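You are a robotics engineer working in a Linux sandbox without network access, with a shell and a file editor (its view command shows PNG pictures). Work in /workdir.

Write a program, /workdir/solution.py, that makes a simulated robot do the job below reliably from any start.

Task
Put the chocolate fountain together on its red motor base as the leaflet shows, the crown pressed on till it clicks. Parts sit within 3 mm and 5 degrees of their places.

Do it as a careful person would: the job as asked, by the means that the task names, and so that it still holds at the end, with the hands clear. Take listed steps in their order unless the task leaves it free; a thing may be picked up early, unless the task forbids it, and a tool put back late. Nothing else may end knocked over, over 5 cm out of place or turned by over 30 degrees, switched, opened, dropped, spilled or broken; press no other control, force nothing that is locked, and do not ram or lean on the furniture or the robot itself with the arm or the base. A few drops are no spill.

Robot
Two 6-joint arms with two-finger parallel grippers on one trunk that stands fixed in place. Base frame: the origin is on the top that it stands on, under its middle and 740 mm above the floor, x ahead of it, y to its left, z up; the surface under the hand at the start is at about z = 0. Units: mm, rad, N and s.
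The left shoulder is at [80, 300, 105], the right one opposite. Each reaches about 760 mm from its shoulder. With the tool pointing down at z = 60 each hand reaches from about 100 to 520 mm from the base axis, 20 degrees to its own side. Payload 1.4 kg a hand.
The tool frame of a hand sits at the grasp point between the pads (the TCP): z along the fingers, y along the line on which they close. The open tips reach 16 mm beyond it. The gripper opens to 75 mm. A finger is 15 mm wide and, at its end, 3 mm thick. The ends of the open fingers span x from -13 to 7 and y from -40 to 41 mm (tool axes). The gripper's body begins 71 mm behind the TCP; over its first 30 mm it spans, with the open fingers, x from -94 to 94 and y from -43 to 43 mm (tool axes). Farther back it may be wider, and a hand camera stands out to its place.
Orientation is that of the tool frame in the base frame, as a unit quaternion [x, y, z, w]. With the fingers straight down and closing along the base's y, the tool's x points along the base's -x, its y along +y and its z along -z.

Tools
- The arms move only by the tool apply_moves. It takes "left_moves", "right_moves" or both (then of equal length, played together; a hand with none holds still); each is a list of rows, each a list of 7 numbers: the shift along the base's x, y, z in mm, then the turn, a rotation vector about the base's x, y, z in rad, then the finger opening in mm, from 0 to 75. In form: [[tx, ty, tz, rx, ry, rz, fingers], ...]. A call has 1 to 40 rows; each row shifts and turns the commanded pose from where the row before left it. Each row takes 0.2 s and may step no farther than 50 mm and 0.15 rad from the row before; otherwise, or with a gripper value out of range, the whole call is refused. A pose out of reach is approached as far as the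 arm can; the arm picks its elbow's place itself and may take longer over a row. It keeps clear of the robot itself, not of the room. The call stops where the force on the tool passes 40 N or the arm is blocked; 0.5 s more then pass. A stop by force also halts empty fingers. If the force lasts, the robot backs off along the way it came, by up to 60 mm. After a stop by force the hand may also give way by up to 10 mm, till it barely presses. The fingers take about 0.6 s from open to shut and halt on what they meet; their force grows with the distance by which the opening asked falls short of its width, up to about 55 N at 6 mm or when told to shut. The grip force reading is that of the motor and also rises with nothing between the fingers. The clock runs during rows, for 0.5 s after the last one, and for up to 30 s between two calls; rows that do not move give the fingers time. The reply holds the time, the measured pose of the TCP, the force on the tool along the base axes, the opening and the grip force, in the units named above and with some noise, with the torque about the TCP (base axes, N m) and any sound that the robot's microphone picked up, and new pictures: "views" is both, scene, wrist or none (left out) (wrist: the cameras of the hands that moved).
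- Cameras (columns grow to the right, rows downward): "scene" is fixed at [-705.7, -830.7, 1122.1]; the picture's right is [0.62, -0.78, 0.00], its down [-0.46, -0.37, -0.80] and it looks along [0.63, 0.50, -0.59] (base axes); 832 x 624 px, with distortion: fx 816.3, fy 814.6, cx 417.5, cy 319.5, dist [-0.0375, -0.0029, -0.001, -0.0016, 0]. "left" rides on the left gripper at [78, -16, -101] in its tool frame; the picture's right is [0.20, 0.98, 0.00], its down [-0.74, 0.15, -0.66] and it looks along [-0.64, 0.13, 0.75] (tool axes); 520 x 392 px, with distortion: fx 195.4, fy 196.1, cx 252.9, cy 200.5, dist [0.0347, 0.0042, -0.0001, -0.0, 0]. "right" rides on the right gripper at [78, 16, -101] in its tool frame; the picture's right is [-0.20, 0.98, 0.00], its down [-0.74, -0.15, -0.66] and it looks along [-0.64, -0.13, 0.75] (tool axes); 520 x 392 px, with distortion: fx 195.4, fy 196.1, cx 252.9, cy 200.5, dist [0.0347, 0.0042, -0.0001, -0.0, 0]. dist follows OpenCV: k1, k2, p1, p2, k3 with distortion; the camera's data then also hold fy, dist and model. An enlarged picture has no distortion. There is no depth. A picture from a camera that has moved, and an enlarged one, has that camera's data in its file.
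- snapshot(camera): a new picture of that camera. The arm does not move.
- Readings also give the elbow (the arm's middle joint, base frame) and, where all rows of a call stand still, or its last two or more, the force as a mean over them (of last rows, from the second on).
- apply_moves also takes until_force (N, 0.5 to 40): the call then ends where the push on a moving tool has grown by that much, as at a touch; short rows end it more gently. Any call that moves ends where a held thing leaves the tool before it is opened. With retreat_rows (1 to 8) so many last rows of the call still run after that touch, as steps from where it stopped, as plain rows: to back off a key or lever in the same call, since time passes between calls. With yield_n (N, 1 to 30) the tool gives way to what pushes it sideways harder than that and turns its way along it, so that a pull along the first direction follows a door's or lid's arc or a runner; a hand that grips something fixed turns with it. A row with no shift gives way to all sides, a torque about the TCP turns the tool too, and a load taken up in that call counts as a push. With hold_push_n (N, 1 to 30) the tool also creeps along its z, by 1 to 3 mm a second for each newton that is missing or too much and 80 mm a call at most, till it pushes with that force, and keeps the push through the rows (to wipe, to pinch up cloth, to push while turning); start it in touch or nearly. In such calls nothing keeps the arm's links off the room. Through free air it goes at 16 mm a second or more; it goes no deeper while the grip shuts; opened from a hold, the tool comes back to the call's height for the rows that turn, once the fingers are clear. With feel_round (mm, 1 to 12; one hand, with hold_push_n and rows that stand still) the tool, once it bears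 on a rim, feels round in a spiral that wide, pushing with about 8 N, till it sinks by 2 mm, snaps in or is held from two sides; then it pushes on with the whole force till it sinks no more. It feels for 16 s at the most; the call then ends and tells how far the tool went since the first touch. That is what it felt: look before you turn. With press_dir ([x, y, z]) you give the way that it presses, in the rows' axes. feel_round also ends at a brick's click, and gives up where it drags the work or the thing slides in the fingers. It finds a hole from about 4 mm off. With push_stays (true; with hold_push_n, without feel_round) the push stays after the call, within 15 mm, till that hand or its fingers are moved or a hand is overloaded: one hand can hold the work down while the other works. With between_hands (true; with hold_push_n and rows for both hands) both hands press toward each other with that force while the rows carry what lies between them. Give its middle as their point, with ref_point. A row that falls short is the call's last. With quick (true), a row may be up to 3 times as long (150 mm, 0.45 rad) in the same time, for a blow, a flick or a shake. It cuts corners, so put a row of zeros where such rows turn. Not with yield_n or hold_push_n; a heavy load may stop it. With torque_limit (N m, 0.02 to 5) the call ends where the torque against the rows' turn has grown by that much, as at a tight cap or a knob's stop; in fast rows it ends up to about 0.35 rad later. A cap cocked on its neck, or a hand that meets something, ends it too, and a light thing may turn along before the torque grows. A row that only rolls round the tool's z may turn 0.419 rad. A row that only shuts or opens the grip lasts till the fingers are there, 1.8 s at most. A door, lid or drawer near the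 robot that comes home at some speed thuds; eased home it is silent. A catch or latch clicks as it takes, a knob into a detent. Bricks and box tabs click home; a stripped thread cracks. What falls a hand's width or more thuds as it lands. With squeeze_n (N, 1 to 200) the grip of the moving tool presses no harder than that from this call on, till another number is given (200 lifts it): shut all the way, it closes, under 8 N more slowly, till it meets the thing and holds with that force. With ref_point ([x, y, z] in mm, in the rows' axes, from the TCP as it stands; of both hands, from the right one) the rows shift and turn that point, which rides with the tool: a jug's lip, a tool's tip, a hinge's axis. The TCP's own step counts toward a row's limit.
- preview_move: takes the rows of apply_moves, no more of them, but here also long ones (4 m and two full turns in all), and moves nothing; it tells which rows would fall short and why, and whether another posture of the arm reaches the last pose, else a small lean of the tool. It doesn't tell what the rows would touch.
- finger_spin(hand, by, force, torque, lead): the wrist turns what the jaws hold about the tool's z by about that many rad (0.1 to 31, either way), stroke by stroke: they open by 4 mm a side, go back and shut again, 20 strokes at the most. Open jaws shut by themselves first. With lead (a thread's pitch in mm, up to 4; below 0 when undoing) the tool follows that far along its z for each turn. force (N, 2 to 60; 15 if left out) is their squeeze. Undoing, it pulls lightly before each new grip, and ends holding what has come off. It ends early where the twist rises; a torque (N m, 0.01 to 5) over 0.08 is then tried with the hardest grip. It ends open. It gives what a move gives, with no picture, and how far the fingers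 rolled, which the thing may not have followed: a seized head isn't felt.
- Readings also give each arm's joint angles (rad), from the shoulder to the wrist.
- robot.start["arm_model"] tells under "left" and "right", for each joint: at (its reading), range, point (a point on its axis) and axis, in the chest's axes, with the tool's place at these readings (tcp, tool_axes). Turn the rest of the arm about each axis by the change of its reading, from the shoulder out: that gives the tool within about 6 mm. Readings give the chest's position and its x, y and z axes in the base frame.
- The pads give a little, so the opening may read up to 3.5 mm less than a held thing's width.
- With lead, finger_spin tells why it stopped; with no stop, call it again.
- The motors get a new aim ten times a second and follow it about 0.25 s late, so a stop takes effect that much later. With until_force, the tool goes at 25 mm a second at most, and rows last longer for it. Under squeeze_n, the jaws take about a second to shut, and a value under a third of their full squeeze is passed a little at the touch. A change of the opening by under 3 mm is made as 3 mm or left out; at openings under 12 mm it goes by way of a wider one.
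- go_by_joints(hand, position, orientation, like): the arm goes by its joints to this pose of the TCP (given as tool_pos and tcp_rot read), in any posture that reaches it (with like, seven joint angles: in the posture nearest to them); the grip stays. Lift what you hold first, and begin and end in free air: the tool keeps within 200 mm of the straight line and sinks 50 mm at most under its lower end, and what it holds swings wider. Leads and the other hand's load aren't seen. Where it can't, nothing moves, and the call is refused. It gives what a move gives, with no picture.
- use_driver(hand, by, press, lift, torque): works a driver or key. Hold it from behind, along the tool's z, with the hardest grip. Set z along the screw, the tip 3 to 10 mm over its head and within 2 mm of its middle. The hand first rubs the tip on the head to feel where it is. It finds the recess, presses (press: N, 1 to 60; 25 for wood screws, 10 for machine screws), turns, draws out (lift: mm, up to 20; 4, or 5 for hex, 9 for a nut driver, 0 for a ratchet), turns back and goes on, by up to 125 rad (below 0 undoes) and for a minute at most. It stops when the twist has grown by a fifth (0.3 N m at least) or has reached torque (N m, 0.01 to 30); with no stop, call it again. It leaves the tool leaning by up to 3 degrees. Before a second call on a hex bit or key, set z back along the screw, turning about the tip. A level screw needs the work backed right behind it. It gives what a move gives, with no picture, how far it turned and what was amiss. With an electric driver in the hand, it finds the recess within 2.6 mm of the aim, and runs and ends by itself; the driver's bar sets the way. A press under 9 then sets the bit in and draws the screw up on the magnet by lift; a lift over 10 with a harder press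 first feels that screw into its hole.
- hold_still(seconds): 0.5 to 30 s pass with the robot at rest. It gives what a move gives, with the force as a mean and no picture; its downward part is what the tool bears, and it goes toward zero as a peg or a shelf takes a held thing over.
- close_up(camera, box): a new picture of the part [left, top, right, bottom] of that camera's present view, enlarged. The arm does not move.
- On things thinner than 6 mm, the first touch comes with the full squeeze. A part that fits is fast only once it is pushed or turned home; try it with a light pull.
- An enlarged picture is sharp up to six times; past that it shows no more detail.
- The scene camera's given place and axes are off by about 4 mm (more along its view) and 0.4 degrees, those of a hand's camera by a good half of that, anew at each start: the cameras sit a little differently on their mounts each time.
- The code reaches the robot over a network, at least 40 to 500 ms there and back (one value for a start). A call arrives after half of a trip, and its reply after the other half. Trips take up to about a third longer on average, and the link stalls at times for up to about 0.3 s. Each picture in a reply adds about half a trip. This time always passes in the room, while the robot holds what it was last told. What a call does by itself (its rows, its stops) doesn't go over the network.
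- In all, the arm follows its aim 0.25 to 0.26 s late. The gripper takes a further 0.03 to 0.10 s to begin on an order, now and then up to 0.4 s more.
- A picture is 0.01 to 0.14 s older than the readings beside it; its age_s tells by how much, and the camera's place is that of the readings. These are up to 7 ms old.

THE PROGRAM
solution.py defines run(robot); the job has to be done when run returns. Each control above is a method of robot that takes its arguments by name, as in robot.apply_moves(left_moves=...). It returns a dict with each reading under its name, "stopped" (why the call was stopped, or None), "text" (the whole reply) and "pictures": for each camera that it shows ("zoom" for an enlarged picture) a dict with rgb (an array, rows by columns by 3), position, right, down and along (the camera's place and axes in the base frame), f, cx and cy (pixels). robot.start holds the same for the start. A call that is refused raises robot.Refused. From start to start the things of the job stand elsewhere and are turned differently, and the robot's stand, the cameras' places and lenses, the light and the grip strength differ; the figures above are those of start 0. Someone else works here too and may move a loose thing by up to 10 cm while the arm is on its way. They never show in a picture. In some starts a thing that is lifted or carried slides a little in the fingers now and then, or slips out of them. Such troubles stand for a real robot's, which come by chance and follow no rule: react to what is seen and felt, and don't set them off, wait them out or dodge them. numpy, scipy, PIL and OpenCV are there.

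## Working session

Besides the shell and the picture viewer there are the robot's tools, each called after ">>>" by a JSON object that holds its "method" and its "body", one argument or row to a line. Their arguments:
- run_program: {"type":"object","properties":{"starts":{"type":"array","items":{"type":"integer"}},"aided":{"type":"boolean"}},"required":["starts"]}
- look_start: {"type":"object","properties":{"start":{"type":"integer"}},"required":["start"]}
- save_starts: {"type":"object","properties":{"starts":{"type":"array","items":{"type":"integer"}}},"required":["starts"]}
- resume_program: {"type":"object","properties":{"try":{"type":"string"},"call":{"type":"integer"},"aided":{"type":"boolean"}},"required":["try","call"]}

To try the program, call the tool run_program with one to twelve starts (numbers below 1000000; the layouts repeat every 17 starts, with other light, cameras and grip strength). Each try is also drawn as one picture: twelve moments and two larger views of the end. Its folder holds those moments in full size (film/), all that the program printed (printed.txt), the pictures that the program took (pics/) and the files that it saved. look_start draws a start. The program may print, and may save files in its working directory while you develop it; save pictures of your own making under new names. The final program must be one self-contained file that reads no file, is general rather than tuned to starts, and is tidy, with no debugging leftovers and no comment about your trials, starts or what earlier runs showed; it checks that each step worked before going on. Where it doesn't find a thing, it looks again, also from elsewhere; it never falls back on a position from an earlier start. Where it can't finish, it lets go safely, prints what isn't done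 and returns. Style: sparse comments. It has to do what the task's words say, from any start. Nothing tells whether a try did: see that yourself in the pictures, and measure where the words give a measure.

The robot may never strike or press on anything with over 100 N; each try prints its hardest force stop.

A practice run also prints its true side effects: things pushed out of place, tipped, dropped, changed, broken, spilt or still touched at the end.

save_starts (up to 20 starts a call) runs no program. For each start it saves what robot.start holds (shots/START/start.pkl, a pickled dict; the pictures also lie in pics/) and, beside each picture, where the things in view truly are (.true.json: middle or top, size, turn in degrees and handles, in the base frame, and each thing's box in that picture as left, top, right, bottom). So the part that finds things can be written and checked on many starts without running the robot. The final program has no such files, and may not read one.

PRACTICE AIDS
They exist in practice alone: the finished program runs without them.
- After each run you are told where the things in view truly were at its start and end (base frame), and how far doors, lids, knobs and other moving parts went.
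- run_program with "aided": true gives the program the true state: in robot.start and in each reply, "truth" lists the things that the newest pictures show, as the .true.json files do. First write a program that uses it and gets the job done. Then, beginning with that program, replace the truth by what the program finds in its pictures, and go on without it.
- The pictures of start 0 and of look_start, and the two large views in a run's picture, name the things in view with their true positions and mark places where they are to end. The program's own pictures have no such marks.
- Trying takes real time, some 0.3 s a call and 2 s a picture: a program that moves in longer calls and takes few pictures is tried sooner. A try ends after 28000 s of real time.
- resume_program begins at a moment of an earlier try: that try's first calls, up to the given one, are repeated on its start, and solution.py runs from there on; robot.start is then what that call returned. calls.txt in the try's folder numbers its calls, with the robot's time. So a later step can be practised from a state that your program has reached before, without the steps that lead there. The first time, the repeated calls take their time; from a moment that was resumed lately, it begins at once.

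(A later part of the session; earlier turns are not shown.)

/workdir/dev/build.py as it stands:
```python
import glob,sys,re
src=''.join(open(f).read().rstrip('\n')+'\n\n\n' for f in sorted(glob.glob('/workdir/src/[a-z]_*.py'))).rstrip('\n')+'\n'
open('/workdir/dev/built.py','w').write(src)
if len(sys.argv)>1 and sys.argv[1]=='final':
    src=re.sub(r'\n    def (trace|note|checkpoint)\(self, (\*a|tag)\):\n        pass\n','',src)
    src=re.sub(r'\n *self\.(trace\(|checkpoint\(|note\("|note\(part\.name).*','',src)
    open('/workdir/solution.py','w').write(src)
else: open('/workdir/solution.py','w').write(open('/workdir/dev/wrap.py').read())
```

```bash
cd /workdir; cat src/j_survey.py src/k_handle.py
```

```text
class Survey(Bench):
    """Finds the parts and maps what else stands on the table."""
    SWEEPS = [((-65, -20, 25), (240, 240, 0.45)), ((-85, -40, 5, 50, 80), (185, 195, 0.3))]

    def __init__(self, robot):
        super().__init__(robot)
        self.bare, self.seen, self.white = (np.zeros(TABLE.shape[:2], int) for _ in range(3))
        self.setbacks = 0
        self.own = (np.abs(TABLE[..., 0] - 20) < 70) & (np.abs(TABLE[..., 1]) < 430)
        self.clutter = skyline(np.clip(165 + 1.8 * (TABLE[..., 0] - 480), 165, 290) * ~self.own)

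    def travel(self, arm, goal):
        route = self.space(arm).route(goal, arm.width, arm.load and arm.load.local)
        if route is None:
            raise Trouble("there is no free way for the %s arm" % arm.side)
        arm.follow(arm.sweep(*route, pace=0.7 if arm.load else 1.0))
        arm.wary = False

    def park(self, arm):
        outward = np.sign(arm.chain.foot[1])
        yaw, out = combinations(outward * np.array([0.7, 0.2, 1.2, -0.3]), [190, 250])
        p, R = arm.chain.foot + out[:, None] * polar(yaw) + 300 * UP, hand_rotation(yaw, 0.65)
        merit = self.space(arm).merit(p[:, None], R[:, None], arm.width)
        i = np.argmax(merit - 0.02 * np.arange(len(p)) + arm.wary * RNG.uniform(0, 0.5, len(p)))
        goal = arm.solve(p[i], R[i])[0]
        if np.abs(goal - arm.q).max() > 0.05:
            self.travel(arm, goal)

    def rise(self):
        for arm in self.arms:
            p, R = arm.pose()
            arm.glide(p + 60 * UP, about(np.cross(UP, polar(arm.q[0])), -0.25) @ R)

    def overview(self):
        return self.scene, self.picture(self.scene, TABLE[12:-30:10, 60:-35:10].reshape(-1, 3) + 50 * UP, 40)

    def outlooks(self, yaws, stance):
        """Yields views of the table, from the fixed camera and from each hand as it turns."""
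        out, z, tilt = np.array([stance, (200, 290, 0.65), (200, 360, 0.95)]).T
        for arm in self.arms:
            self.park(arm)
        yield self.overview()
        for arm in self.arms:
            for yaw in np.sign(arm.chain.foot[1]) * rad(yaws):
                P, R = arm.chain.foot + np.outer(out, polar(yaw)) + np.outer(z, UP), hand_rotation(yaw, tilt)
                for i in np.flatnonzero(self.space(arm).merit(P[:, None], R[:, None], arm.width) > 0.1)[:1]:
                    with contextlib.suppress(Trouble):
                        self.travel(arm, arm.solve(P[i], R[i])[0])
                    yield arm.camera, self.picture(arm.camera)
                    if abs(yaw) == rad(abs(yaws[0])):
                        yield self.overview()
            self.park(arm)

    def review(self, camera, view):
        """Measures the known parts in a view, and with them the camera; tells whether any was found."""
        parts = [p for p in self.known() if p.on not in self.arms and view.sees(p.body.cloud(25)).mean() > 0.3]
        parts.sort(key=lambda p: norm(p.body.middle - view.eye) / np.sqrt(p.body.shape.radius))
        if parts[1:]:
            self.measure(camera, view, parts[0], (0,), along=parts)
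        found = [self.measure(camera, view, part, (0,)) for part in parts]
        self.settle(camera, view)
        return any(found)

    def identify(self, part, views, clues, fallen):
        """Weighs the places where the views show a part; returns the best one's support and body."""
        others = [p.body for p in self.known([part])]
        for lying in [True] if part.name == "auger" else [False, True][:1 + (fallen and part.name in SIDES)]:
            clues += [(body, []) for merit, body in sightings(views[-1], part.name, others, lying)[:2] if merit > 0.35]
        for body, votes in clues:
            votes += [vote(view, body, others) for view in views[len(votes):]]
        return best_of((sum(votes), body) for body, votes in clues if all(norm(body.middle - b.middle) > 40 for b in others))

    def find(self, parts, first=False):
        """Looks round until the parts are found; the first time it also maps the whole table."""
        views, clues = [], {part: [] for part in parts}
        for part in parts:
            part.drop()
        for sweep, enough in zip(self.SWEEPS, (0.2 if self.setbacks < 2 else 0.5, 0.2)):
            charts = []
            for camera, view in self.outlooks(*sweep):
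                steady = self.review(camera, view) or camera is self.scene
                views.append(view)
                for part in [part for part in parts if not part.guess]:
                    support, body = self.identify(part, views, clues[part], not first)
                    if support > enough:
                        part.lay(body, 12)
                        self.measure(camera, view, part, (0,))
                if steady or any(self.spread(camera, part) < 10 for part in self.known()):
                    charts.append(self.settle(camera, view))
                if not first and all(part.guess for part in parts):
                    break
            for view in charts:
                self.chart(view)
            self.map_clutter()
            if all(part.guess for part in parts):
                return True
        return False

    def find_fountain(self):
        """Finds the base again, with all that is on it."""
        base = self.base
        if not self.stack[1:]:
            return self.find([base])
        views = (pair for sweep in self.SWEEPS for pair in self.outlooks(*sweep))
        base.lost = not any(self.measure(camera, view, base, (0, 10, 50), along=self.stack) for camera, view in views)
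        return not base.lost

    def chart(self, view):
        """Notes where a view shows the bare table and where something else."""
        maps = paint_maps(view)
        covered = np.zeros(maps["wood"].shape, np.uint8)
        for part in self.known():
            uv = view.project(part.body.cloud(15))
            if view.inside(uv).any():
                cv2.fillConvexPoly(covered, cv2.convexHull(uv[uv[:, 0] > -1e4].astype(np.int32)), 1)
        seen = view.sees(TABLE.reshape(-1, 3)).reshape(self.bare.shape) & ~view.lookup(cv2.dilate(covered, disc(25)), TABLE)
        seen &= ~view.lookup(maps["sheen"], TABLE)
        self.bare += seen & view.lookup(cv2.erode(np.uint8(maps["wood"]), np.ones((2, 2))), TABLE)
        self.white += seen & view.lookup(maps["paper"], TABLE)
        self.seen += seen

    def map_clutter(self):
        """What never showed as bare table is taken for a box, or for a leaflet leaning back where it is white."""
        for part in self.known():
            if part.on is None:
                near = KDTree(level(part.body.cloud(12))).query(TABLE, distance_upper_bound=18)[0]
                self.bare += np.isfinite(near)
        taken = cv2.morphologyEx(np.uint8((self.seen > 0) & (self.bare == 0) & ~self.own), cv2.MORPH_OPEN, disc(12))
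        paper = cv2.morphologyEx(np.uint8(2 * self.white > self.seen) * taken, cv2.MORPH_CLOSE, disc(40))
        paper = cv2.dilate(cv2.morphologyEx(paper, cv2.MORPH_OPEN, disc(90)), disc(40))
        front = np.maximum.accumulate(np.where(taken, -60, TABLE[..., 0]))
        self.heights = taken * np.where((paper > 0) & (front > 150), np.minimum(1.8 * (TABLE[..., 0] - front), 280), 125)
        self.clutter = skyline(self.heights)
class Handler(Survey):
    """Takes parts up, sets them down and moves them to where they are easier to take."""
    SQUEEZE = 30

    def __init__(self, robot):
        super().__init__(robot)
        self.borders = None

    def whim(self):
        """After a setback, choices are varied."""
        return RNG.uniform(0.4, 1) if self.setbacks else 1.0

    def around(self, arm, part):
        """The obstacles for a hand that works on a part."""
        return self.space(arm, [part], self.base.body.foot if part.on else None)

    def approach(self, body, R):
        """Where a hand halts on its way to a part, from its goal; it comes more steeply to a part that is up high."""
        back = -R[..., None, :, 2]
        return np.c_[[95, 45, 15, 0]] * back if body.middle[2] < 82 else np.c_[[50, 32, 15, 0]] * unit(back + 0.7 * UP)

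    def best_grasp(self, space, body, grip):
        P, R = grip.poses(body)
        line = np.concatenate([P[:, None] + self.approach(body, R)[:, [0, 1, 3]], P[:, None] + 50 * UP], 1)
        merit = space.merit(line, R[:, None], grip.open)
        i = merit.argmax()
        return merit[i], R[i]

    def grasp(self, arm, part, grip):
        R = self.best_grasp(self.around(arm, part), part.body, grip)[1]
        arm.grip, arm.width = grip, grip.open

        def goal(back):
            body = part.body
            return pose_for(grip.load, body.foot + back, body.axis, R)

        far, *halts = self.approach(part.body, R)
        self.travel(arm, arm.solve(*goal(far))[0])
        if part.name == "crown" and not part.on and (self.setbacks or part.body.axis[2] < 0.7):
            self.check_attitude(arm, part)
        for back in halts + halts[-1:] * 4:
            part.loosen(0.5)
            if not self.look(arm.camera, part)[0] and back.any() and not self.look(self.scene, part, doubts=(0,))[0]:
                raise Lost(part)
            miss = goal(0)[0] - arm.pose()[0]
            if norm(level(miss)) < 1.8 and abs(miss[2]) < 1.3:
                break
            arm.glide(*goal(back), free=back.any())
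        p, R = arm.pose()
        local = part.body.moved(R.T, -R.T @ p)
        arm.fingers(0, squeeze_n=self.SQUEEZE)
        if abs(arm.opening - grip.width + 1) > 4:
            raise Lost(part)
        pinch, axis = local.at(grip.height) * [1, 0, 1], unit(local.axis * [1, 0, 1])
        part.put(Body(part.name, pinch - grip.height * axis, axis), Part.HELD, 1.5, arm)
        arm.load, arm.pinch, part.lifted = part, arm.opening, True
        self.weigh(arm)

    def take(self, arm, part, grip):
        on_table = part.on is None
        self.grasp(arm, part, grip)
        if on_table:
            p, R = arm.pose()
            for height in (20, 50):
                arm.glide(p + height * UP, R)
            self.look(arm.camera, part)

    def check_attitude(self, arm, part):
        """Only from close by does it show which way up the crown has come to rest."""
        body = part.body
        choices = [resting(part.name, body.middle, axis) for axis in (body.axis, UP, -UP, *polar(HEADINGS[::2]))]
        best, views = self.likeliest(part, [arm.camera], choices, [6, 6, 4, 0.03, 0.03, 0.12], favour=0.04)
        if best:
            part.lay(choices[best], 8)
            self.measure(*views[0], part)
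            if part.body.axis @ body.axis < 0.95:
                raise Trouble("the %s has turned over" % part.name)

    def check_load(self, arm):
        """Finds out whether a hand still has its load, and how far that has slid; tells whether it is held as meant."""
        part, arm.load = arm.load, None
        for _ in range(3):
            with contextlib.suppress(Trouble):
                arm.fingers(0, squeeze_n=self.SQUEEZE)
        if arm.opening < 5:
            part.drop()
            return False
        arm.load, arm.pinch = part, arm.opening
        slides, body = np.arange(-6, 84, 6), part.body
        best, views = self.likeliest(part, [arm.camera, self.scene], [body.moved(shift=-s * body.axis) for s in slides])
        if best is not None:
            part.put(part.local.moved(shift=-slides[best] * part.local.axis), Part.HELD, 2.5, arm)
        for camera, view in views:
            self.measure(camera, view, part)
        return abs(arm.opening - arm.grip.width + 1) < 3 and (best is None or slides[best] < 10)

    def weigh(self, arm):
        self.belief.loosen((arm.side, "sag"), [0, 0.008, 0.01, 0.015, 0.01, 0])

    def withdraw(self, arm):
        """Takes the open hand back from what it held, by the roomiest short way."""
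        p, R = arm.pose()
        ways = np.array([unit(up * UP - back * R[:, 2]) for back, up in ((1, 0), (1, 0.5), (1, 1.5), (0, 1))])
        line = p + ways[:, None] * np.array([[25], [55]])
        q, room = arm.solve(line, np.broadcast_to(R, line.shape + (3,)))
        gap = self.space(arm).gap(q, arm.width)
        merit = np.minimum(gap, 20).sum(1) + 500 * np.minimum(room.min(1) - 0.04, 0)
        merit -= 20 * np.maximum(np.abs(q[:, 1] - arm.q).max(1), 0.4)
        for i in np.argsort(-merit):
            with contextlib.suppress(OutOfReach):
                return arm.glide(line[i, -1], R, free=False)

    def let_go(self, arm):
        arm.load = None
        arm.fingers(arm.grip.open)
        self.weigh(arm)
        self.withdraw(arm)

    def nudge(self, part, shift):
        """Moves a heavy part a short way, barely off the table."""
        merit, arm, grip = best_of((self.best_grasp(self.around(arm, part), part.body, grip)[0], arm, grip)
                                   for arm in self.arms for grip in BASE_GRIPS)
        if merit > 0:
            self.grasp(arm, part, grip)
            p, R = arm.pose()
            with contextlib.suppress(Trouble):
                for way in (22 * UP, 22 * UP + shift, shift):
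                    arm.glide(p + way, R, stride=4, free=False)
            part.lay(part.body, 5)
            self.let_go(arm)
            self.look(arm.camera, part)

    def footprints(self, but):
        return KDTree(level(np.vstack([self.clutter, *(part.body.cloud(12) for part in self.known([but]))])))

    def free_places(self, part, count):
        """Poses for a part on the bare table, well away from everything else."""
        things = self.footprints(part)
        places = TABLE[(self.bare > 0) & (TABLE[..., 0] > 100)]
        found, fallen = [], part.body.axis[2] < 0.7
        for place in RNG.permutation(places[(places[:, :2] @ self.borders[:, :2].T + self.borders[:, 2] < 0).all(1)])[:3000]:
            lying = part.name == "auger" or fallen and (part.name == "crown" or part.name == "tower" and len(found) % 3)
            body = resting(part.name, place, polar(RNG.uniform(-np.pi, np.pi)) if lying else UP)
            cloud = level(body.cloud(20))
            inside = (cloud[:, :2] @ self.borders[:, :2].T + self.borders[:, 2] < 0).all() and cloud[:, 0].min() > 80
            if inside and things.query(cloud)[0].min() > 25:
                found.append(body)
            if len(found) == count:
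                break
        return found

    def set_down(self, arm, body):
        part = arm.load
        R = self.best_grasp(self.space(arm), body, arm.grip)[1]
        self.travel(arm, arm.solve(*pose_for(part.local, body.foot + 45 * UP, body.axis, R))[0])
        for height in (30, 15, 5, -1.5):
            part.loosen(0.3)
            for camera in (arm.camera, self.scene):
                self.look(camera, part)
            p, R = pose_for(part.local, body.foot + height * UP, body.axis, R)
            arm.glide(p, R, stride=5, free=False)
            if arm.pose()[0][2] > p[2] + 6:
                break
        part.lay(part.body, 1.5)
        self.let_go(arm)
        self.look(arm.camera, part)

    def put_aside(self, arm):
        """Sets the load down on the table near the hand."""
        space, here = self.space(arm), arm.load.body.middle
        merit, body = best_of((self.best_grasp(space, body, arm.grip)[0] / (200 + norm(body.middle - here)), body)
                              for body in self.free_places(arm.load, 150))
        if merit <= 0:
            raise Trouble("there is no room to set the %s down" % arm.load.name)
        self.set_down(arm, body)

    def relay(self, part, finishes):
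        """Moves a part to a place where one of the finishes (merit, arm, grip) can take it."""
        spaces = {arm: self.space(arm, [part]) for arm in self.arms}
        starts = [(self.best_grasp(spaces[arm], part.body, grip)[0] * self.whim() * 0.93 ** rank, arm, grip)
                  for arm in self.arms for rank, grip in enumerate(relay_grips(part.body))]
        starts = sorted((s for s in starts if s[0] > 0), key=lambda s: -s[0])[:4]
        best = (0, None, None, None)
        for body in self.free_places(part, 100 if part.body.axis[2] > 0.7 else 400) if starts else ():
            then = max((merit * self.best_grasp(spaces[arm], body, grip)[0] for merit, arm, grip in finishes), default=0)
            for merit, arm, grip in starts:
                if merit * then > best[0]:
                    merit *= then * self.best_grasp(spaces[arm], body, grip)[0] / (1 + norm(body.middle - part.body.middle) / 1500)
                    best = best_of([best, (merit, arm, grip, body)])
        _, arm, grip, body = best
        if arm is None:
            raise Trouble("no hand can get at the %s" % part.name)
        self.take(arm, part, grip)
        self.set_down(arm, body)
```

```bash
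cd /workdir; cat src/l_job.py src/m_run.py
```

```text
CRAMPED = 0.12
# Where to aim after each miss at a gate: across the arm's plane, in units of the gate's room.
SIDESTEPS = (0, 0, 1.2, -1.2, 0, 2.2, -2.2)
# Directions in a hand camera's view that the fingers leave free, and how good each is.
FRAMINGS = np.array([(0, -0.43, 1), (0.5, -0.45, 0.75), (-0.5, -0.45, 0.75), (0.85, -0.1, 0.4), (-0.85, -0.1, 0.4),
                     (1, 0.2, 0.25), (-1, 0.2, 0.25)])


def stations(camera, target):
    """Places from where a hand's camera sees a target; for each, tool poses and how well they frame it."""
    heading, distance, dip = combinations(np.arange(24) * np.pi / 12, [190, 225, 270, 340, 440], rad([12, 24, 36]))
    ways = (polar(heading) * np.cos(dip)[:, None] - np.outer(np.sin(dip), UP))[:, None]
    eyes = target - distance[:, None, None] * ways
    framing, roll = combinations(range(len(FRAMINGS)), np.arange(12) * np.pi / 6)
    sights = unit(level(FRAMINGS[framing]) + UP) @ camera.axes
    R = hand_rotation(heading, rad(73) - dip)[:, None]
    R = rot(ways * roll[:, None]) @ rot(swing(apply(R, sights), ways)) @ R
    return eyes[:, 0], eyes - R @ camera.pivot, R, np.outer(np.cos(dip), FRAMINGS[framing, 2])


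class Job(Handler):
    """Builds the fountain."""
    ATTEMPTS = 15

    def __init__(self, robot):
        super().__init__(robot)
        self.clicked, self.unseen, self.outposts = False, 0, []

    def placings(self, load, R, foot=None):
        """For each of the tool's axes R: its way down onto the support, or onto where that is going to stand."""
        step = STEPS[load.name]
        P, R = pose_for(load, self.parts[step.support].body.foot if foot is None else foot, UP, R)
        return P[:, None] + np.outer(np.linspace(step.hover + 12, step.seat, 4), UP), R

    def best_placing(self, arm, load, grip, foot=None):
        lines, R = self.placings(load, hand_rotation(HEADINGS, np.arccos(-load.axis[2])), foot)
        merit = self.space(arm, [self.parts[load.name]], self.base.body.foot).merit(lines, R[:, None], grip.open)
        spare = arm.solve(lines[:, 0] + 20 * unit(level(lines[:, 0] - arm.chain.foot)), R)[1]
        merit = np.minimum(merit, np.maximum(spare / 0.22, 0.03))
        return merit.max(), R[merit.argmax()]

    def finishes(self, part):
        """The arms and grips that can put a part on, with their merits."""
        options = [(self.best_placing(arm, grip.load, grip)[0] * 0.9 ** rank * self.whim(), arm, grip)
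                   for arm in self.arms for rank, grip in enumerate(STEPS[part.name].grips)]
        return [option for option in options if option[0] > 0]

    def ease(self, shift):
        """How well the hands could put the upper parts on with the base shifted."""
        foot = self.base.body.at(STEPS["basin"].seat + STEPS["tower"].seat) + shift
        return min(max(self.best_placing(arm, grip.load, grip, foot)[0] for arm in self.arms for grip in STEPS[name].grips)
                   for name in ("large", "auger", "crown"))

    def make_room(self):
        """Moves the bare base a little, once, if the hands could not get at the top of the fountain."""
        if self.stack[1:] or self.base.lifted or self.ease(0) > CRAMPED:
            return
        things, cloud = self.footprints(self.base), level(self.base.body.cloud(20))
        shifts = [shift for shift in 42 * polar(HEADINGS[::3]) if things.query(cloud + shift)[0].min() > 15]
        merit, shift = best_of((self.ease(shift), shift) for shift in shifts)
        if merit > 2 * CRAMPED:
            self.nudge(self.base, shift)

    def fetch(self, part):
        """Gets a part into a hand that can put it on, if need be by way of another place."""
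        for last in (False, False, True):
            finishes = self.finishes(part)
            merit, arm, grip = best_of(((merit * self.best_grasp(self.around(arm, part), part.body, grip)[0], arm, grip)
                                        for merit, arm, grip in finishes), 3)
            if merit > (0 if last or part.on else 0.22 * best_of(finishes)[0]):
                self.take(arm, part, grip)
                return arm
            if last or part.on:
                break
            self.relay(part, finishes)
            self.rest()
        raise Trouble("no hand can both take the %s and put it on" % part.name)

    def rest(self):
        """Parks the empty hands, as a rule first the one that is nearer the fountain."""
        foot = self.base.body.foot if self.base.guess else 0
        for arm in sorted(self.arms, key=lambda arm: norm(level(arm.pose()[0] - foot)), reverse=self.setbacks % 3 == 2):
            if not arm.load:
                self.park(arm)

    def watch(self, worker, postures, target):
        """Brings the free hand to where its camera adds most to what the other cameras see of a place."""
        arm, posture = self.other(worker), postures[len(postures) // 3]
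        eyes, P, R, framing = stations(arm.camera, target)
        space = self.space(arm, postures=list(postures))
        merit = space.merit(P.reshape(-1, 1, 3), R.reshape(-1, 1, 3, 3), 75).reshape(framing.shape) * framing
        best = np.arange(len(eyes)), merit.argmax(1)
        goals, merit = arm.solve(P[best], R[best])[0], merit[best]
        points = target + np.array([20 * polar(a) + z * UP for a in (0.0, 2.1, 4.2) for z in (-30, -10, 10)])
        blockers = [MAST, *worker.blockers(posture)]

        def clear(eye, hiders):
            return 1 - np.any([b.blocks(points, eye) for b in hiders], 0).mean()

        def sight(eye):
            return np.eye(3) - np.outer(unit(target - eye), unit(target - eye))

        known = np.diag([0.01, 0.01, 0.15]) + sum(0.5 * sight(eye) for eye in self.outposts[-1:])
        if worker.load and worker.load.name != "auger":
            p, axes = worker.pose(posture)
            known += sight(p + axes @ worker.camera.pivot)
        scene = self.scene.aim().eye
        for i in np.flatnonzero(merit > 0):
            free = clear(eyes[i], blockers)
            info = known + free * min(225 / norm(target - eyes[i]), 0.95) ** 2 * sight(eyes[i])
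            info += 0.3 * clear(scene, [*blockers, Balls(*arm.balls(goals[i], 75))]) ** 2 * sight(scene)
            merit[i] *= self.whim() * free / np.trace(np.linalg.inv(info)[:2, :2]) ** 0.8
        for i in np.argsort(-merit)[:4]:
            if merit[i] > 0 and self.space(arm).route(goals[i], 75) is not None:
                arm.width = 75
                self.travel(arm, goals[i])
                self.outposts += [eyes[i]] * bool(worker.load)
                return [arm.camera]
        return []

    def offset(self, part):
        """A part's height on its support, its sideways error where it goes in, and its lean."""
        step = STEPS[part.name]
        body, support = part.body, self.parts[step.support].body
        height = (body.foot - support.foot) @ support.axis
        probe = step.mouth + max(step.gates[-1][0] - height, 0) * (part.name == "auger")
        return height, level(body.at(probe) - support.at(height + probe)), norm(body.axis - support.axis)

    def observe(self, cameras, part, near=False):
        support = self.parts[STEPS[part.name].support]
        part.loosen(0.3)
        support.rock()
        focus = support.body.at(support.body.shape.height) if near and part.name == "auger" else None
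        there, held = [], []
        for camera in cameras:
            found = self.look(camera, support, part, doubts=(0, 2.5) if any(held) else (0, 2.5, 7), focus=focus)
            there, held = there + found[:1], held + found[1:]
        self.unseen = 0 if any(held) else self.unseen + (False in held)
        if self.unseen > 2:
            raise Trouble("the %s has shifted in the fingers" % part.name)
        return any(there)

    def split(self, arm, v):
        """A level vector's shares along and across an arm's plane."""
        return (v @ about(UP, arm.q[0]))[:2]

    def shift(self, arm, height, along=0.0, across=0.0, straighten=False, free=True):
        """Takes the load to a height, and along and across the arm's plane, with as few joints as will do."""
        (p, R), body, now = arm.pose(), arm.load.body, self.offset(arm.load)[0]
        centre, ahead = body.at(STEPS[body.name].mouth), polar(arm.q[0])
        side, lean = np.cross(UP, ahead), swing(body.axis, UP)
        turn = about(UP, across / ((centre - arm.chain.foot) @ ahead)) @ rot(lean if straighten else side * (lean @ side))
        goal = centre + along * ahead + across * side + (height - now) * UP
        arm.glide(goal + turn @ (p - centre), turn @ R, stride=5, free=free)

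    def probe(self, arm, cameras, gate):
        """Lowers the load past an edge; tells whether it got through or came to rest on it."""
        part = arm.load
        for depth in STEPS[part.name].depths:
            self.shift(arm, gate - depth, free=False)
            self.trace(part, -gate)
            if self.offset(part)[0] < gate - depth + 4:
                self.observe(cameras, part, True)
            height, error, _ = self.offset(part)
            if height > gate - depth + 4 or norm(error) > 8:
                break
        else:
            return True
        if part.name == "auger" and abs(height - gate) < 6:
            # Resting on the rim fixes the height, and with it the depth along the camera's line of sight.
            row = shifted(part.body.foot)[2] @ (part.jacobian() - self.parts["tower"].jacobian())
            self.belief.learn(row, gate - height, 0.5)
        return False

    def pass_gate(self, arm, cameras, gate, room):
        """Lines the load up just above an edge and lowers it past; returns whether it got through."""
        part, step = arm.load, STEPS[arm.load.name]
        aim, misses, tries = np.array([-0.4, 0]), 0, 0
        for i in range(45):
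            self.observe(cameras, part, i % 4 > 0)
            height, error, _ = self.offset(part)
            if height < gate - step.depths[-1] + 4:
                if norm(error) > 8:
                    raise Trouble("the %s went past the fountain" % part.name)
                return True
            along, across = self.split(arm, error) - aim
            allowed = (0.55 * room + 0.04 * misses) * (1 + 0.1 * tries)
            upright = norm(level(part.body.axis)) < 0.02 + 0.002 * tries
            self.trace(part, gate)
            if height > gate + 3 + 3 * room or abs(across) > allowed or abs(along) > allowed + 0.4 or not upright:
                self.shift(arm, max(gate + 2.5, height - 30), -along, -across * (abs(across) > allowed), not upright)
                tries += 1
                continue
            if self.probe(arm, cameras, gate):
                return True
            if step.guided and gate == step.gates[-1][0]:
                return False
            if misses == len(SIDESTEPS):
                break
            slide = self.split(arm, self.offset(part)[1])[0]
            aim = np.array([-np.sign(slide) * (0.9, 0.3, 1.4, -0.3)[misses % 4], min(room, 1.8) * SIDESTEPS[misses]])
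            misses, tries = misses + 1, 0
            self.shift(arm, gate + 2.5, aim[0] - slide)
        raise Trouble("the %s would not go on" % part.name)

    def confine(self, part, height):
        """A point of the auger that is inside the tower cannot be far from the tower's axis."""
        tower = self.parts["tower"]
        for way in (EX, EY):
            point, body = part.body.at(height), tower.body
            miss = way @ (body.at((point - body.foot) @ body.axis) - point)
            part.loosen(max(abs(miss) - 2, 0))
            self.belief.learn(way @ shifted(point)[:3] @ (part.jacobian() - tower.jacobian()), miss, 1.3)

    def sink(self, arm, cameras):
        """Lowers the auger down the tower, keeping it in the middle."""
        part, goal = arm.load, np.inf
        for _ in range(10):
            for inside in (0, SHAPES["tower"].height - self.offset(part)[0]):
                self.confine(part, inside)
            height, error, _ = self.offset(part)
            self.trace(part, 1)
            if height < PIN + 33:
                return
            stuck = height > goal + 10
            self.shift(arm, height + (8 if stuck else -5), *self.split(arm, -error), norm(level(part.body.axis)) > 0.015)
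            goal = max(self.offset(part)[0] - 25, PIN + 8)
            self.shift(arm, goal, free=False)
            self.observe(cameras, part)
        raise Trouble("the auger sticks in the tower")

    def find_pin(self, arm, cameras):
        """Swings the auger's foot about inside the tower, dabbing, until its socket sinks over the drive pin."""
        part = arm.load
        for i in range(30):
            if i % 6 == 0:
                self.observe(cameras, part)
            base, tower = self.base.body, self.parts["tower"].body
            aim = base.at(base.shape.height + 3) + 0.7 * np.sqrt(i) * polar(2.4 * i)
            p, R = pose_for(part.local, aim, unit(tower.at(tower.shape.height) - aim), arm.pose()[1])
            for drop in (0, 11):
                arm.glide(p - drop * UP, R, stride=5, free=False)
            self.trace(part, i)
            if self.offset(part)[0] < PIN - 4:
                self.observe(cameras, part)
                if self.offset(part)[0] < PIN - 3.5:
                    return
        raise Trouble("the auger would not go on its pin")

    def over_fountain(self, part, reach):
        height, error, _ = self.offset(part)
        return norm(error) < reach and height < STEPS[part.name].hover + 8

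    def put_on(self, arm):
        part, step = arm.load, STEPS[arm.load.name]
        support, R, threaded = self.parts[step.support], arm.pose()[1], self.over_fountain(part, 12)
        if not threaded:
            merit, R = self.best_placing(arm, part.local, arm.grip)
            if merit <= 0:
                raise Trouble("the %s cannot be brought over the fountain" % part.name)
        lines, R = self.placings(part.local, R[None])
        postures = arm.solve(lines[0], np.repeat(R, lines.shape[1], 0))[0]
        if not threaded:
            self.travel(arm, postures[0])
        cameras = self.watch(arm, postures, support.body.at(step.gates[0][0] + step.mouth)) + [arm.camera, self.scene]
        self.unseen = 0
        self.base.loosen(1.5)
        if not any([self.observe(cameras, part) for _ in range(2)]):
            raise Lost(self.base)
        if not threaded:
            arm.glide(*pose_for(part.local, support.body.at(step.hover), UP, R[0]))
        if all(self.pass_gate(arm, cameras, *gate) for gate in step.gates):
            if part.name == "auger":
                self.sink(arm, cameras)
                self.checkpoint("pin")
                self.find_pin(arm, cameras)
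            self.shift(arm, step.stop, free=False)
        self.trace(part, 0)
        return cameras

    def press(self, arm):
        """Presses the crown down harder and harder until it clicks."""
        self.checkpoint("press")
        arm.fingers(0, squeeze_n=200)
        rest = arm.command
        for force in (4, 8, 12, 16, 20, 24, 28, 31, 34, 37):
            if not self.snapped(arm):
                arm.push(rest, arm.load.body.middle, force)
                self.trace(arm.load, force)
        arm.push(rest, arm.load.body.middle, 0)

    def snapped(self, arm):
        self.clicked = self.clicked or "snap" in arm.heard or "click" in arm.heard
        return self.clicked

    def inspect(self, part, cameras):
        """Tells whether a part is in its place on the fountain, or None if it is not on it at all."""
        step, support = STEPS[part.name], self.parts[STEPS[part.name].support]
        part.put(Body(part.name, step.seat * UP), Part.SEATED, 1.5, support)
        support.rock()
        for camera in cameras:
            self.look(camera, support, doubts=(0,))
        choices = [Body(part.name, support.body.at(height), support.body.axis) for height in step.rests]
        best, views = self.likeliest(part, cameras, choices)
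        if best is None:
            return None
        part.put(Body(part.name, step.rests[best] * UP), Part.ASKEW, 1.0 if part.name == "auger" else 1.5, support)
        for camera, view in views:
            self.measure(camera, view, part, (0, 2.5))
        self.trace(part, -1)
        height, error, lean = self.offset(part)
        if abs(height - step.seat) > 2.8 or norm(error) > 6 or lean > 0.075:
            return False
        part.put(Body(part.name, step.seat * UP), Part.SEATED, 1.5, support)
        for camera, view in views:
            self.measure(camera, view, part, (0,))
        return True

    def search(self, part):
        """Looks for a part on the fountain, then on the table; tells whether it is in its place."""
        step, foot, placed = STEPS[part.name], self.base.body.foot, None
        if part.lifted:
            idle = max(self.arms, key=lambda arm: abs(norm(arm.chain.foot - foot) - 480))
            cameras = self.watch(idle, [idle.q], self.parts[step.support].body.at(step.gates[-1][0] + step.mouth))
            placed = self.inspect(part, cameras + [self.scene])
        if placed is None and not self.find([part]):
            self.base.lost = bool(self.stack[1:])
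            raise Trouble("the %s is nowhere to be seen" % part.name)
        return placed

    def attempt(self, part):
        """One go at a part; it returns only with the part in its place."""
        step = STEPS[part.name]
        arm = next((arm for arm in self.arms if arm.load), None)
        if arm is None:
            if self.base.lost and not self.find_fountain():
                raise Trouble("the motor base is nowhere to be seen")
            if not part.lost and not part.on and self.settle(self.scene).sees(part.body.cloud(15)).all():
                part.lost = self.look(self.scene, part)[0] is False
            if part.lost and self.search(part) and (part.name != "crown" or self.clicked):
                return
            self.make_room()
            self.rest()
            arm = self.fetch(part)
            arm.heard = ""
        cameras = self.put_on(arm)
        if part.name == "crown":
            self.press(arm)
        part.put(Body(part.name, step.seat * UP), Part.SEATED, 1.5, self.parts[step.support])
        self.let_go(arm)
        if not self.inspect(part, cameras) or part.name == "crown" and not self.snapped(arm):
            raise Lost(part)

    def lift_off(self, arm):
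        """Raises the load off the fountain; once it is free it may go aslant."""
        step = STEPS[arm.load.name]
        if self.offset(arm.load)[0] < step.gates[0][0] - 3:
            self.shift(arm, step.gates[0][0] + 5, free=False)
        for along in (0, -60, 40):
            with contextlib.suppress(OutOfReach):
                return self.shift(arm, step.hover + 15, along, free=False)

    def unload(self, arm, firm):
        """Leaves the load on the fountain if it is far enough on, or else sets it down beside it."""
        part, step = arm.load, STEPS[arm.load.name]
        height = self.offset(part)[0]
        far_on = step.rests[-1] + (3 if part.name == "auger" else -3) if firm else step.gates[0][0] + 3
        if self.over_fountain(part, 12) and height < far_on:
            self.snapped(arm)
            part.put(Body(part.name, height * UP), Part.ASKEW, 1.5, self.parts[step.support])
            part.lost = True
            return self.let_go(arm)
        if self.over_fountain(part, 45):
            self.lift_off(arm)
        self.rest()
        self.put_aside(arm)

    def recover(self, trouble):
        """Empties the hands and takes them out of the way; a part that is lined up and firmly held may stay."""
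        self.setbacks += 1
        if isinstance(trouble, Lost):
            trouble.part.lost = True
        stay = trouble and not isinstance(trouble, OutOfReach) and self.setbacks % 3 and not self.base.lost
        for arm in self.arms:
            firm = arm.load and self.check_load(arm)
            if arm.load:
                if not (stay and firm and self.over_fountain(arm.load, 12)):
                    self.unload(arm, firm)
            elif arm.width < 75:
                arm.fingers(max(arm.width, arm.grip.open))
                self.withdraw(arm)
                arm.width = 75
        self.rest()

    def install(self, part):
        self.setbacks, self.outposts, trouble = 0, [], None
        for _ in range(self.ATTEMPTS):
            try:
                if trouble:
                    self.recover(trouble)
                if part not in self.stack:
                    self.attempt(part)
                    self.stack.append(part)
                return self.rest()
            except Trouble as new:
                trouble = new
            self.note("TROUBLE", trouble)
        raise trouble

    def give_up(self):
        for _ in range(3):
            try:
                return self.recover(None)
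            except (Trouble, self.robot.Refused):
                pass

    def survey(self):
        self.rise()
        self.find(list(self.parts.values()), first=True)
        corners = [arm.chain.foot for arm in self.arms] + [point for part in self.known() for point in part.body.cloud(25)]
        self.borders = ConvexHull(np.array(corners)[:, :2]).equations

    def trace(self, *a):
        pass

    def note(self, *a):
        pass

    def checkpoint(self, tag):
        pass
def run(robot):
    job = Job(robot)
    try:
        job.survey()
        for name in STEPS:
            job.install(job.parts[name])
        print("The fountain is put together and its crown has clicked.")
    except (Trouble, robot.Refused) as trouble:
        job.give_up()
        left = [name for name in STEPS if job.parts[name] not in job.stack]
        print("Stopped, because %s. Not put on: %s." % (trouble, ", ".join(left) or "nothing"))
```

```bash
cd /workdir; cp dev/cfg_std.json dev/cfg.json; python dev/build.py; cat solution.py; sed -n 1,140p dev/devlog.py
```

```text
import sys,os,pickle,time,json,glob
sys.path.insert(0,'/workdir/dev')
import built as B
from built import *
import devlog
def run(robot):
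    devlog.main(robot)
import sys,os,pickle,time,json,glob,traceback,copy
import built as B
from built import *
np.set_printoptions(precision=1,suppress=True,linewidth=170)
NAMES={'fountain motor base':'base','fountain basin':'basin','fountain tower':'tower','large fountain tier':'large','medium fountain tier':'medium','small fountain tier':'small','fountain auger':'auger','fountain crown':'crown'}
CFG=json.load(open('/workdir/dev/cfg.json'))
F=open('log.txt','w',buffering=1)
def log(*a): print(*a,file=F)
class Proxy:
    def __init__(s,robot): s.__dict__.update(r=robot,n=0,start=robot.start,truth={})
    def __getattr__(s,k):
        f=getattr(s.r,k)
        if k=='Refused': return f
        def g(**kw):
            s.n+=1;r=f(**kw)
            if r.get('stopped'): log('   STOP',s.n,r['stopped'])
            for kk in r:
                if 'out of reach' in kk: log('   STOP',s.n,'SHORT',r[kk])
            if r.get('heard'): log('   SOUND',s.n,r['heard'])
            for t in r.get('truth') or []:
                if t['name'] in NAMES: s.truth[NAMES[t['name']]]=t
            return r
        return g
ST={'k':0,'fits':[]}
_fit=B.fit
def fit2(view,bodies,S,others=(),pivot=None):
    m=_fit(view,bodies,S,others,pivot);ST['fits'].append((m,S));return m
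B.fit=fit2
_measure=B.Bench.measure
def measure(self,camera,view,part,*a,**k):
    ST['fits']=[];ok=_measure(self,camera,view,part,*a,**k)
    if not hasattr(view,'id'): ST['k']+=1;view.id=ST['k'];view.im=view.rgb.copy()
    log('      pic%d call%d %s %s %s'%(view.id,self.robot.n,camera.name,part.name+'*'*bool(k.get('along')),ok),' | '.join('%.2f n%d s%.0f %s'%(m.score,m.count,m.twist@np.linalg.solve(S,m.twist),m.twist[:3]) for m,S in ST['fits']))
    self.settle(camera,view)
    L=Outline(view,[part.body],[p.body for p in self.known([part])],np.zeros(3),5.)
    for u in L.uv: cv2.circle(view.im,tuple(np.rint(u*16).astype(int)),12,(0,255,0) if ok else (255,0,255),-1,cv2.LINE_AA,4)
    os.makedirs('v',exist_ok=True);im=view.im.copy();cv2.putText(im,'%d %s'%(view.id,camera.name),(5,18),0,.6,(255,255,0),2);cv2.imwrite('v/%03d.jpg'%view.id,im[...,::-1])
    return ok
B.Bench.measure=measure
def trace(self,part,target):
    height,error,lean=self.offset(part)
    if part.on in self.arms: error=self.split(part.on,error)
    a=part.on if part.on in self.arms else None;t=self.robot.truth.get(part.name)
    log('  %s call%d h %.1f err %s lean %.1f -> %.1f'%(part.name,self.robot.n,height,error[:2],np.degrees(lean),target),*(('F',a.force,'lag',1e3*(a.command-a.q),'grip %.1f'%a.opening) if a else ()),*((t['foot_top_z'],t['tilt']) if t else ()))
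B.Job.trace=trace
_play=B.Arm.play
def play(self,*a,**k):
    o=self.opening;l=self.load
    try: _play(self,*a,**k)
    finally:
        if l and abs(self.opening-o)>1.2: log('   OPENING',self.robot.n,o,self.opening)
B.Arm.play=play
B.Job.note=lambda self,*a: log('NOTE',*[np.round(x,2).tolist() if isinstance(x,np.ndarray) else x for x in a],'call',self.robot.n)
def wrap(cls,name):
    f=getattr(cls,name)
    def g(self,*a,**k):
        d=lambda x: getattr(x,'side',None) or getattr(x,'name',None) or (round(float(x),2) if isinstance(x,float) else '%.0f'%np.degrees(np.arctan2(-x.load.axis[0],-x.load.axis[2])) if isinstance(x,Grip) else '')
        log(name,*[d(x) for x in a],'call',self.robot.n,'t%.0f'%(time.time()-T0));return f(self,*a,**k)
    setattr(cls,name,g)
T0=time.time()
B.Job.ATTEMPTS=CFG.get('attempts',5)
for n in CFG.get('wrap',[]):
    if hasattr(B.Job,n): wrap(B.Job,n)
def save(job,tag):
    r=job.robot;job.robot=None
    for a in job.arms: a.robot=None
    pickle.dump((job,r.n),open('state_%s.pkl'%tag,'wb'));job.robot=r
    for a in job.arms: a.robot=r
    log('SAVED',tag,'call',r.n)
B.Job.checkpoint=save
if CFG.get('exec'): exec(CFG['exec'])
def main(robot):
    robot=Proxy(robot)
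    if CFG.get('raw'): return __import__(CFG['raw']).main(robot,CFG)
    if CFG.get('resume'):
        job,robot.n=pickle.load(open('/workdir/runs/'+CFG['resume'],'rb'));job.robot=robot
        for a in job.arms: a.robot=robot
        if CFG.get('lost'):
            for a in job.arms: a.read(robot.start);a.command=a.q
            p=job.parts[CFG['lost']];p.drop();p.lifted=True;job.setbacks=1
    else:
        job=Job(robot)
        job.survey()
        log('FOUND',*['%s %s'%(p.name,p.body.middle[:2].round()) for p in job.known()],'call',robot.n)
    try:
        if CFG.get('exp'): return __import__(CFG['exp']).main(job)
        for n in STEPS:
            if job.parts[n] in job.stack: continue
            save(job,n)
            job.install(job.parts[n])
            if n==CFG.get('last'): break
        print('DONE')
    except Exception as e:
        log(traceback.format_exc());print('FAILED',repr(e))
```

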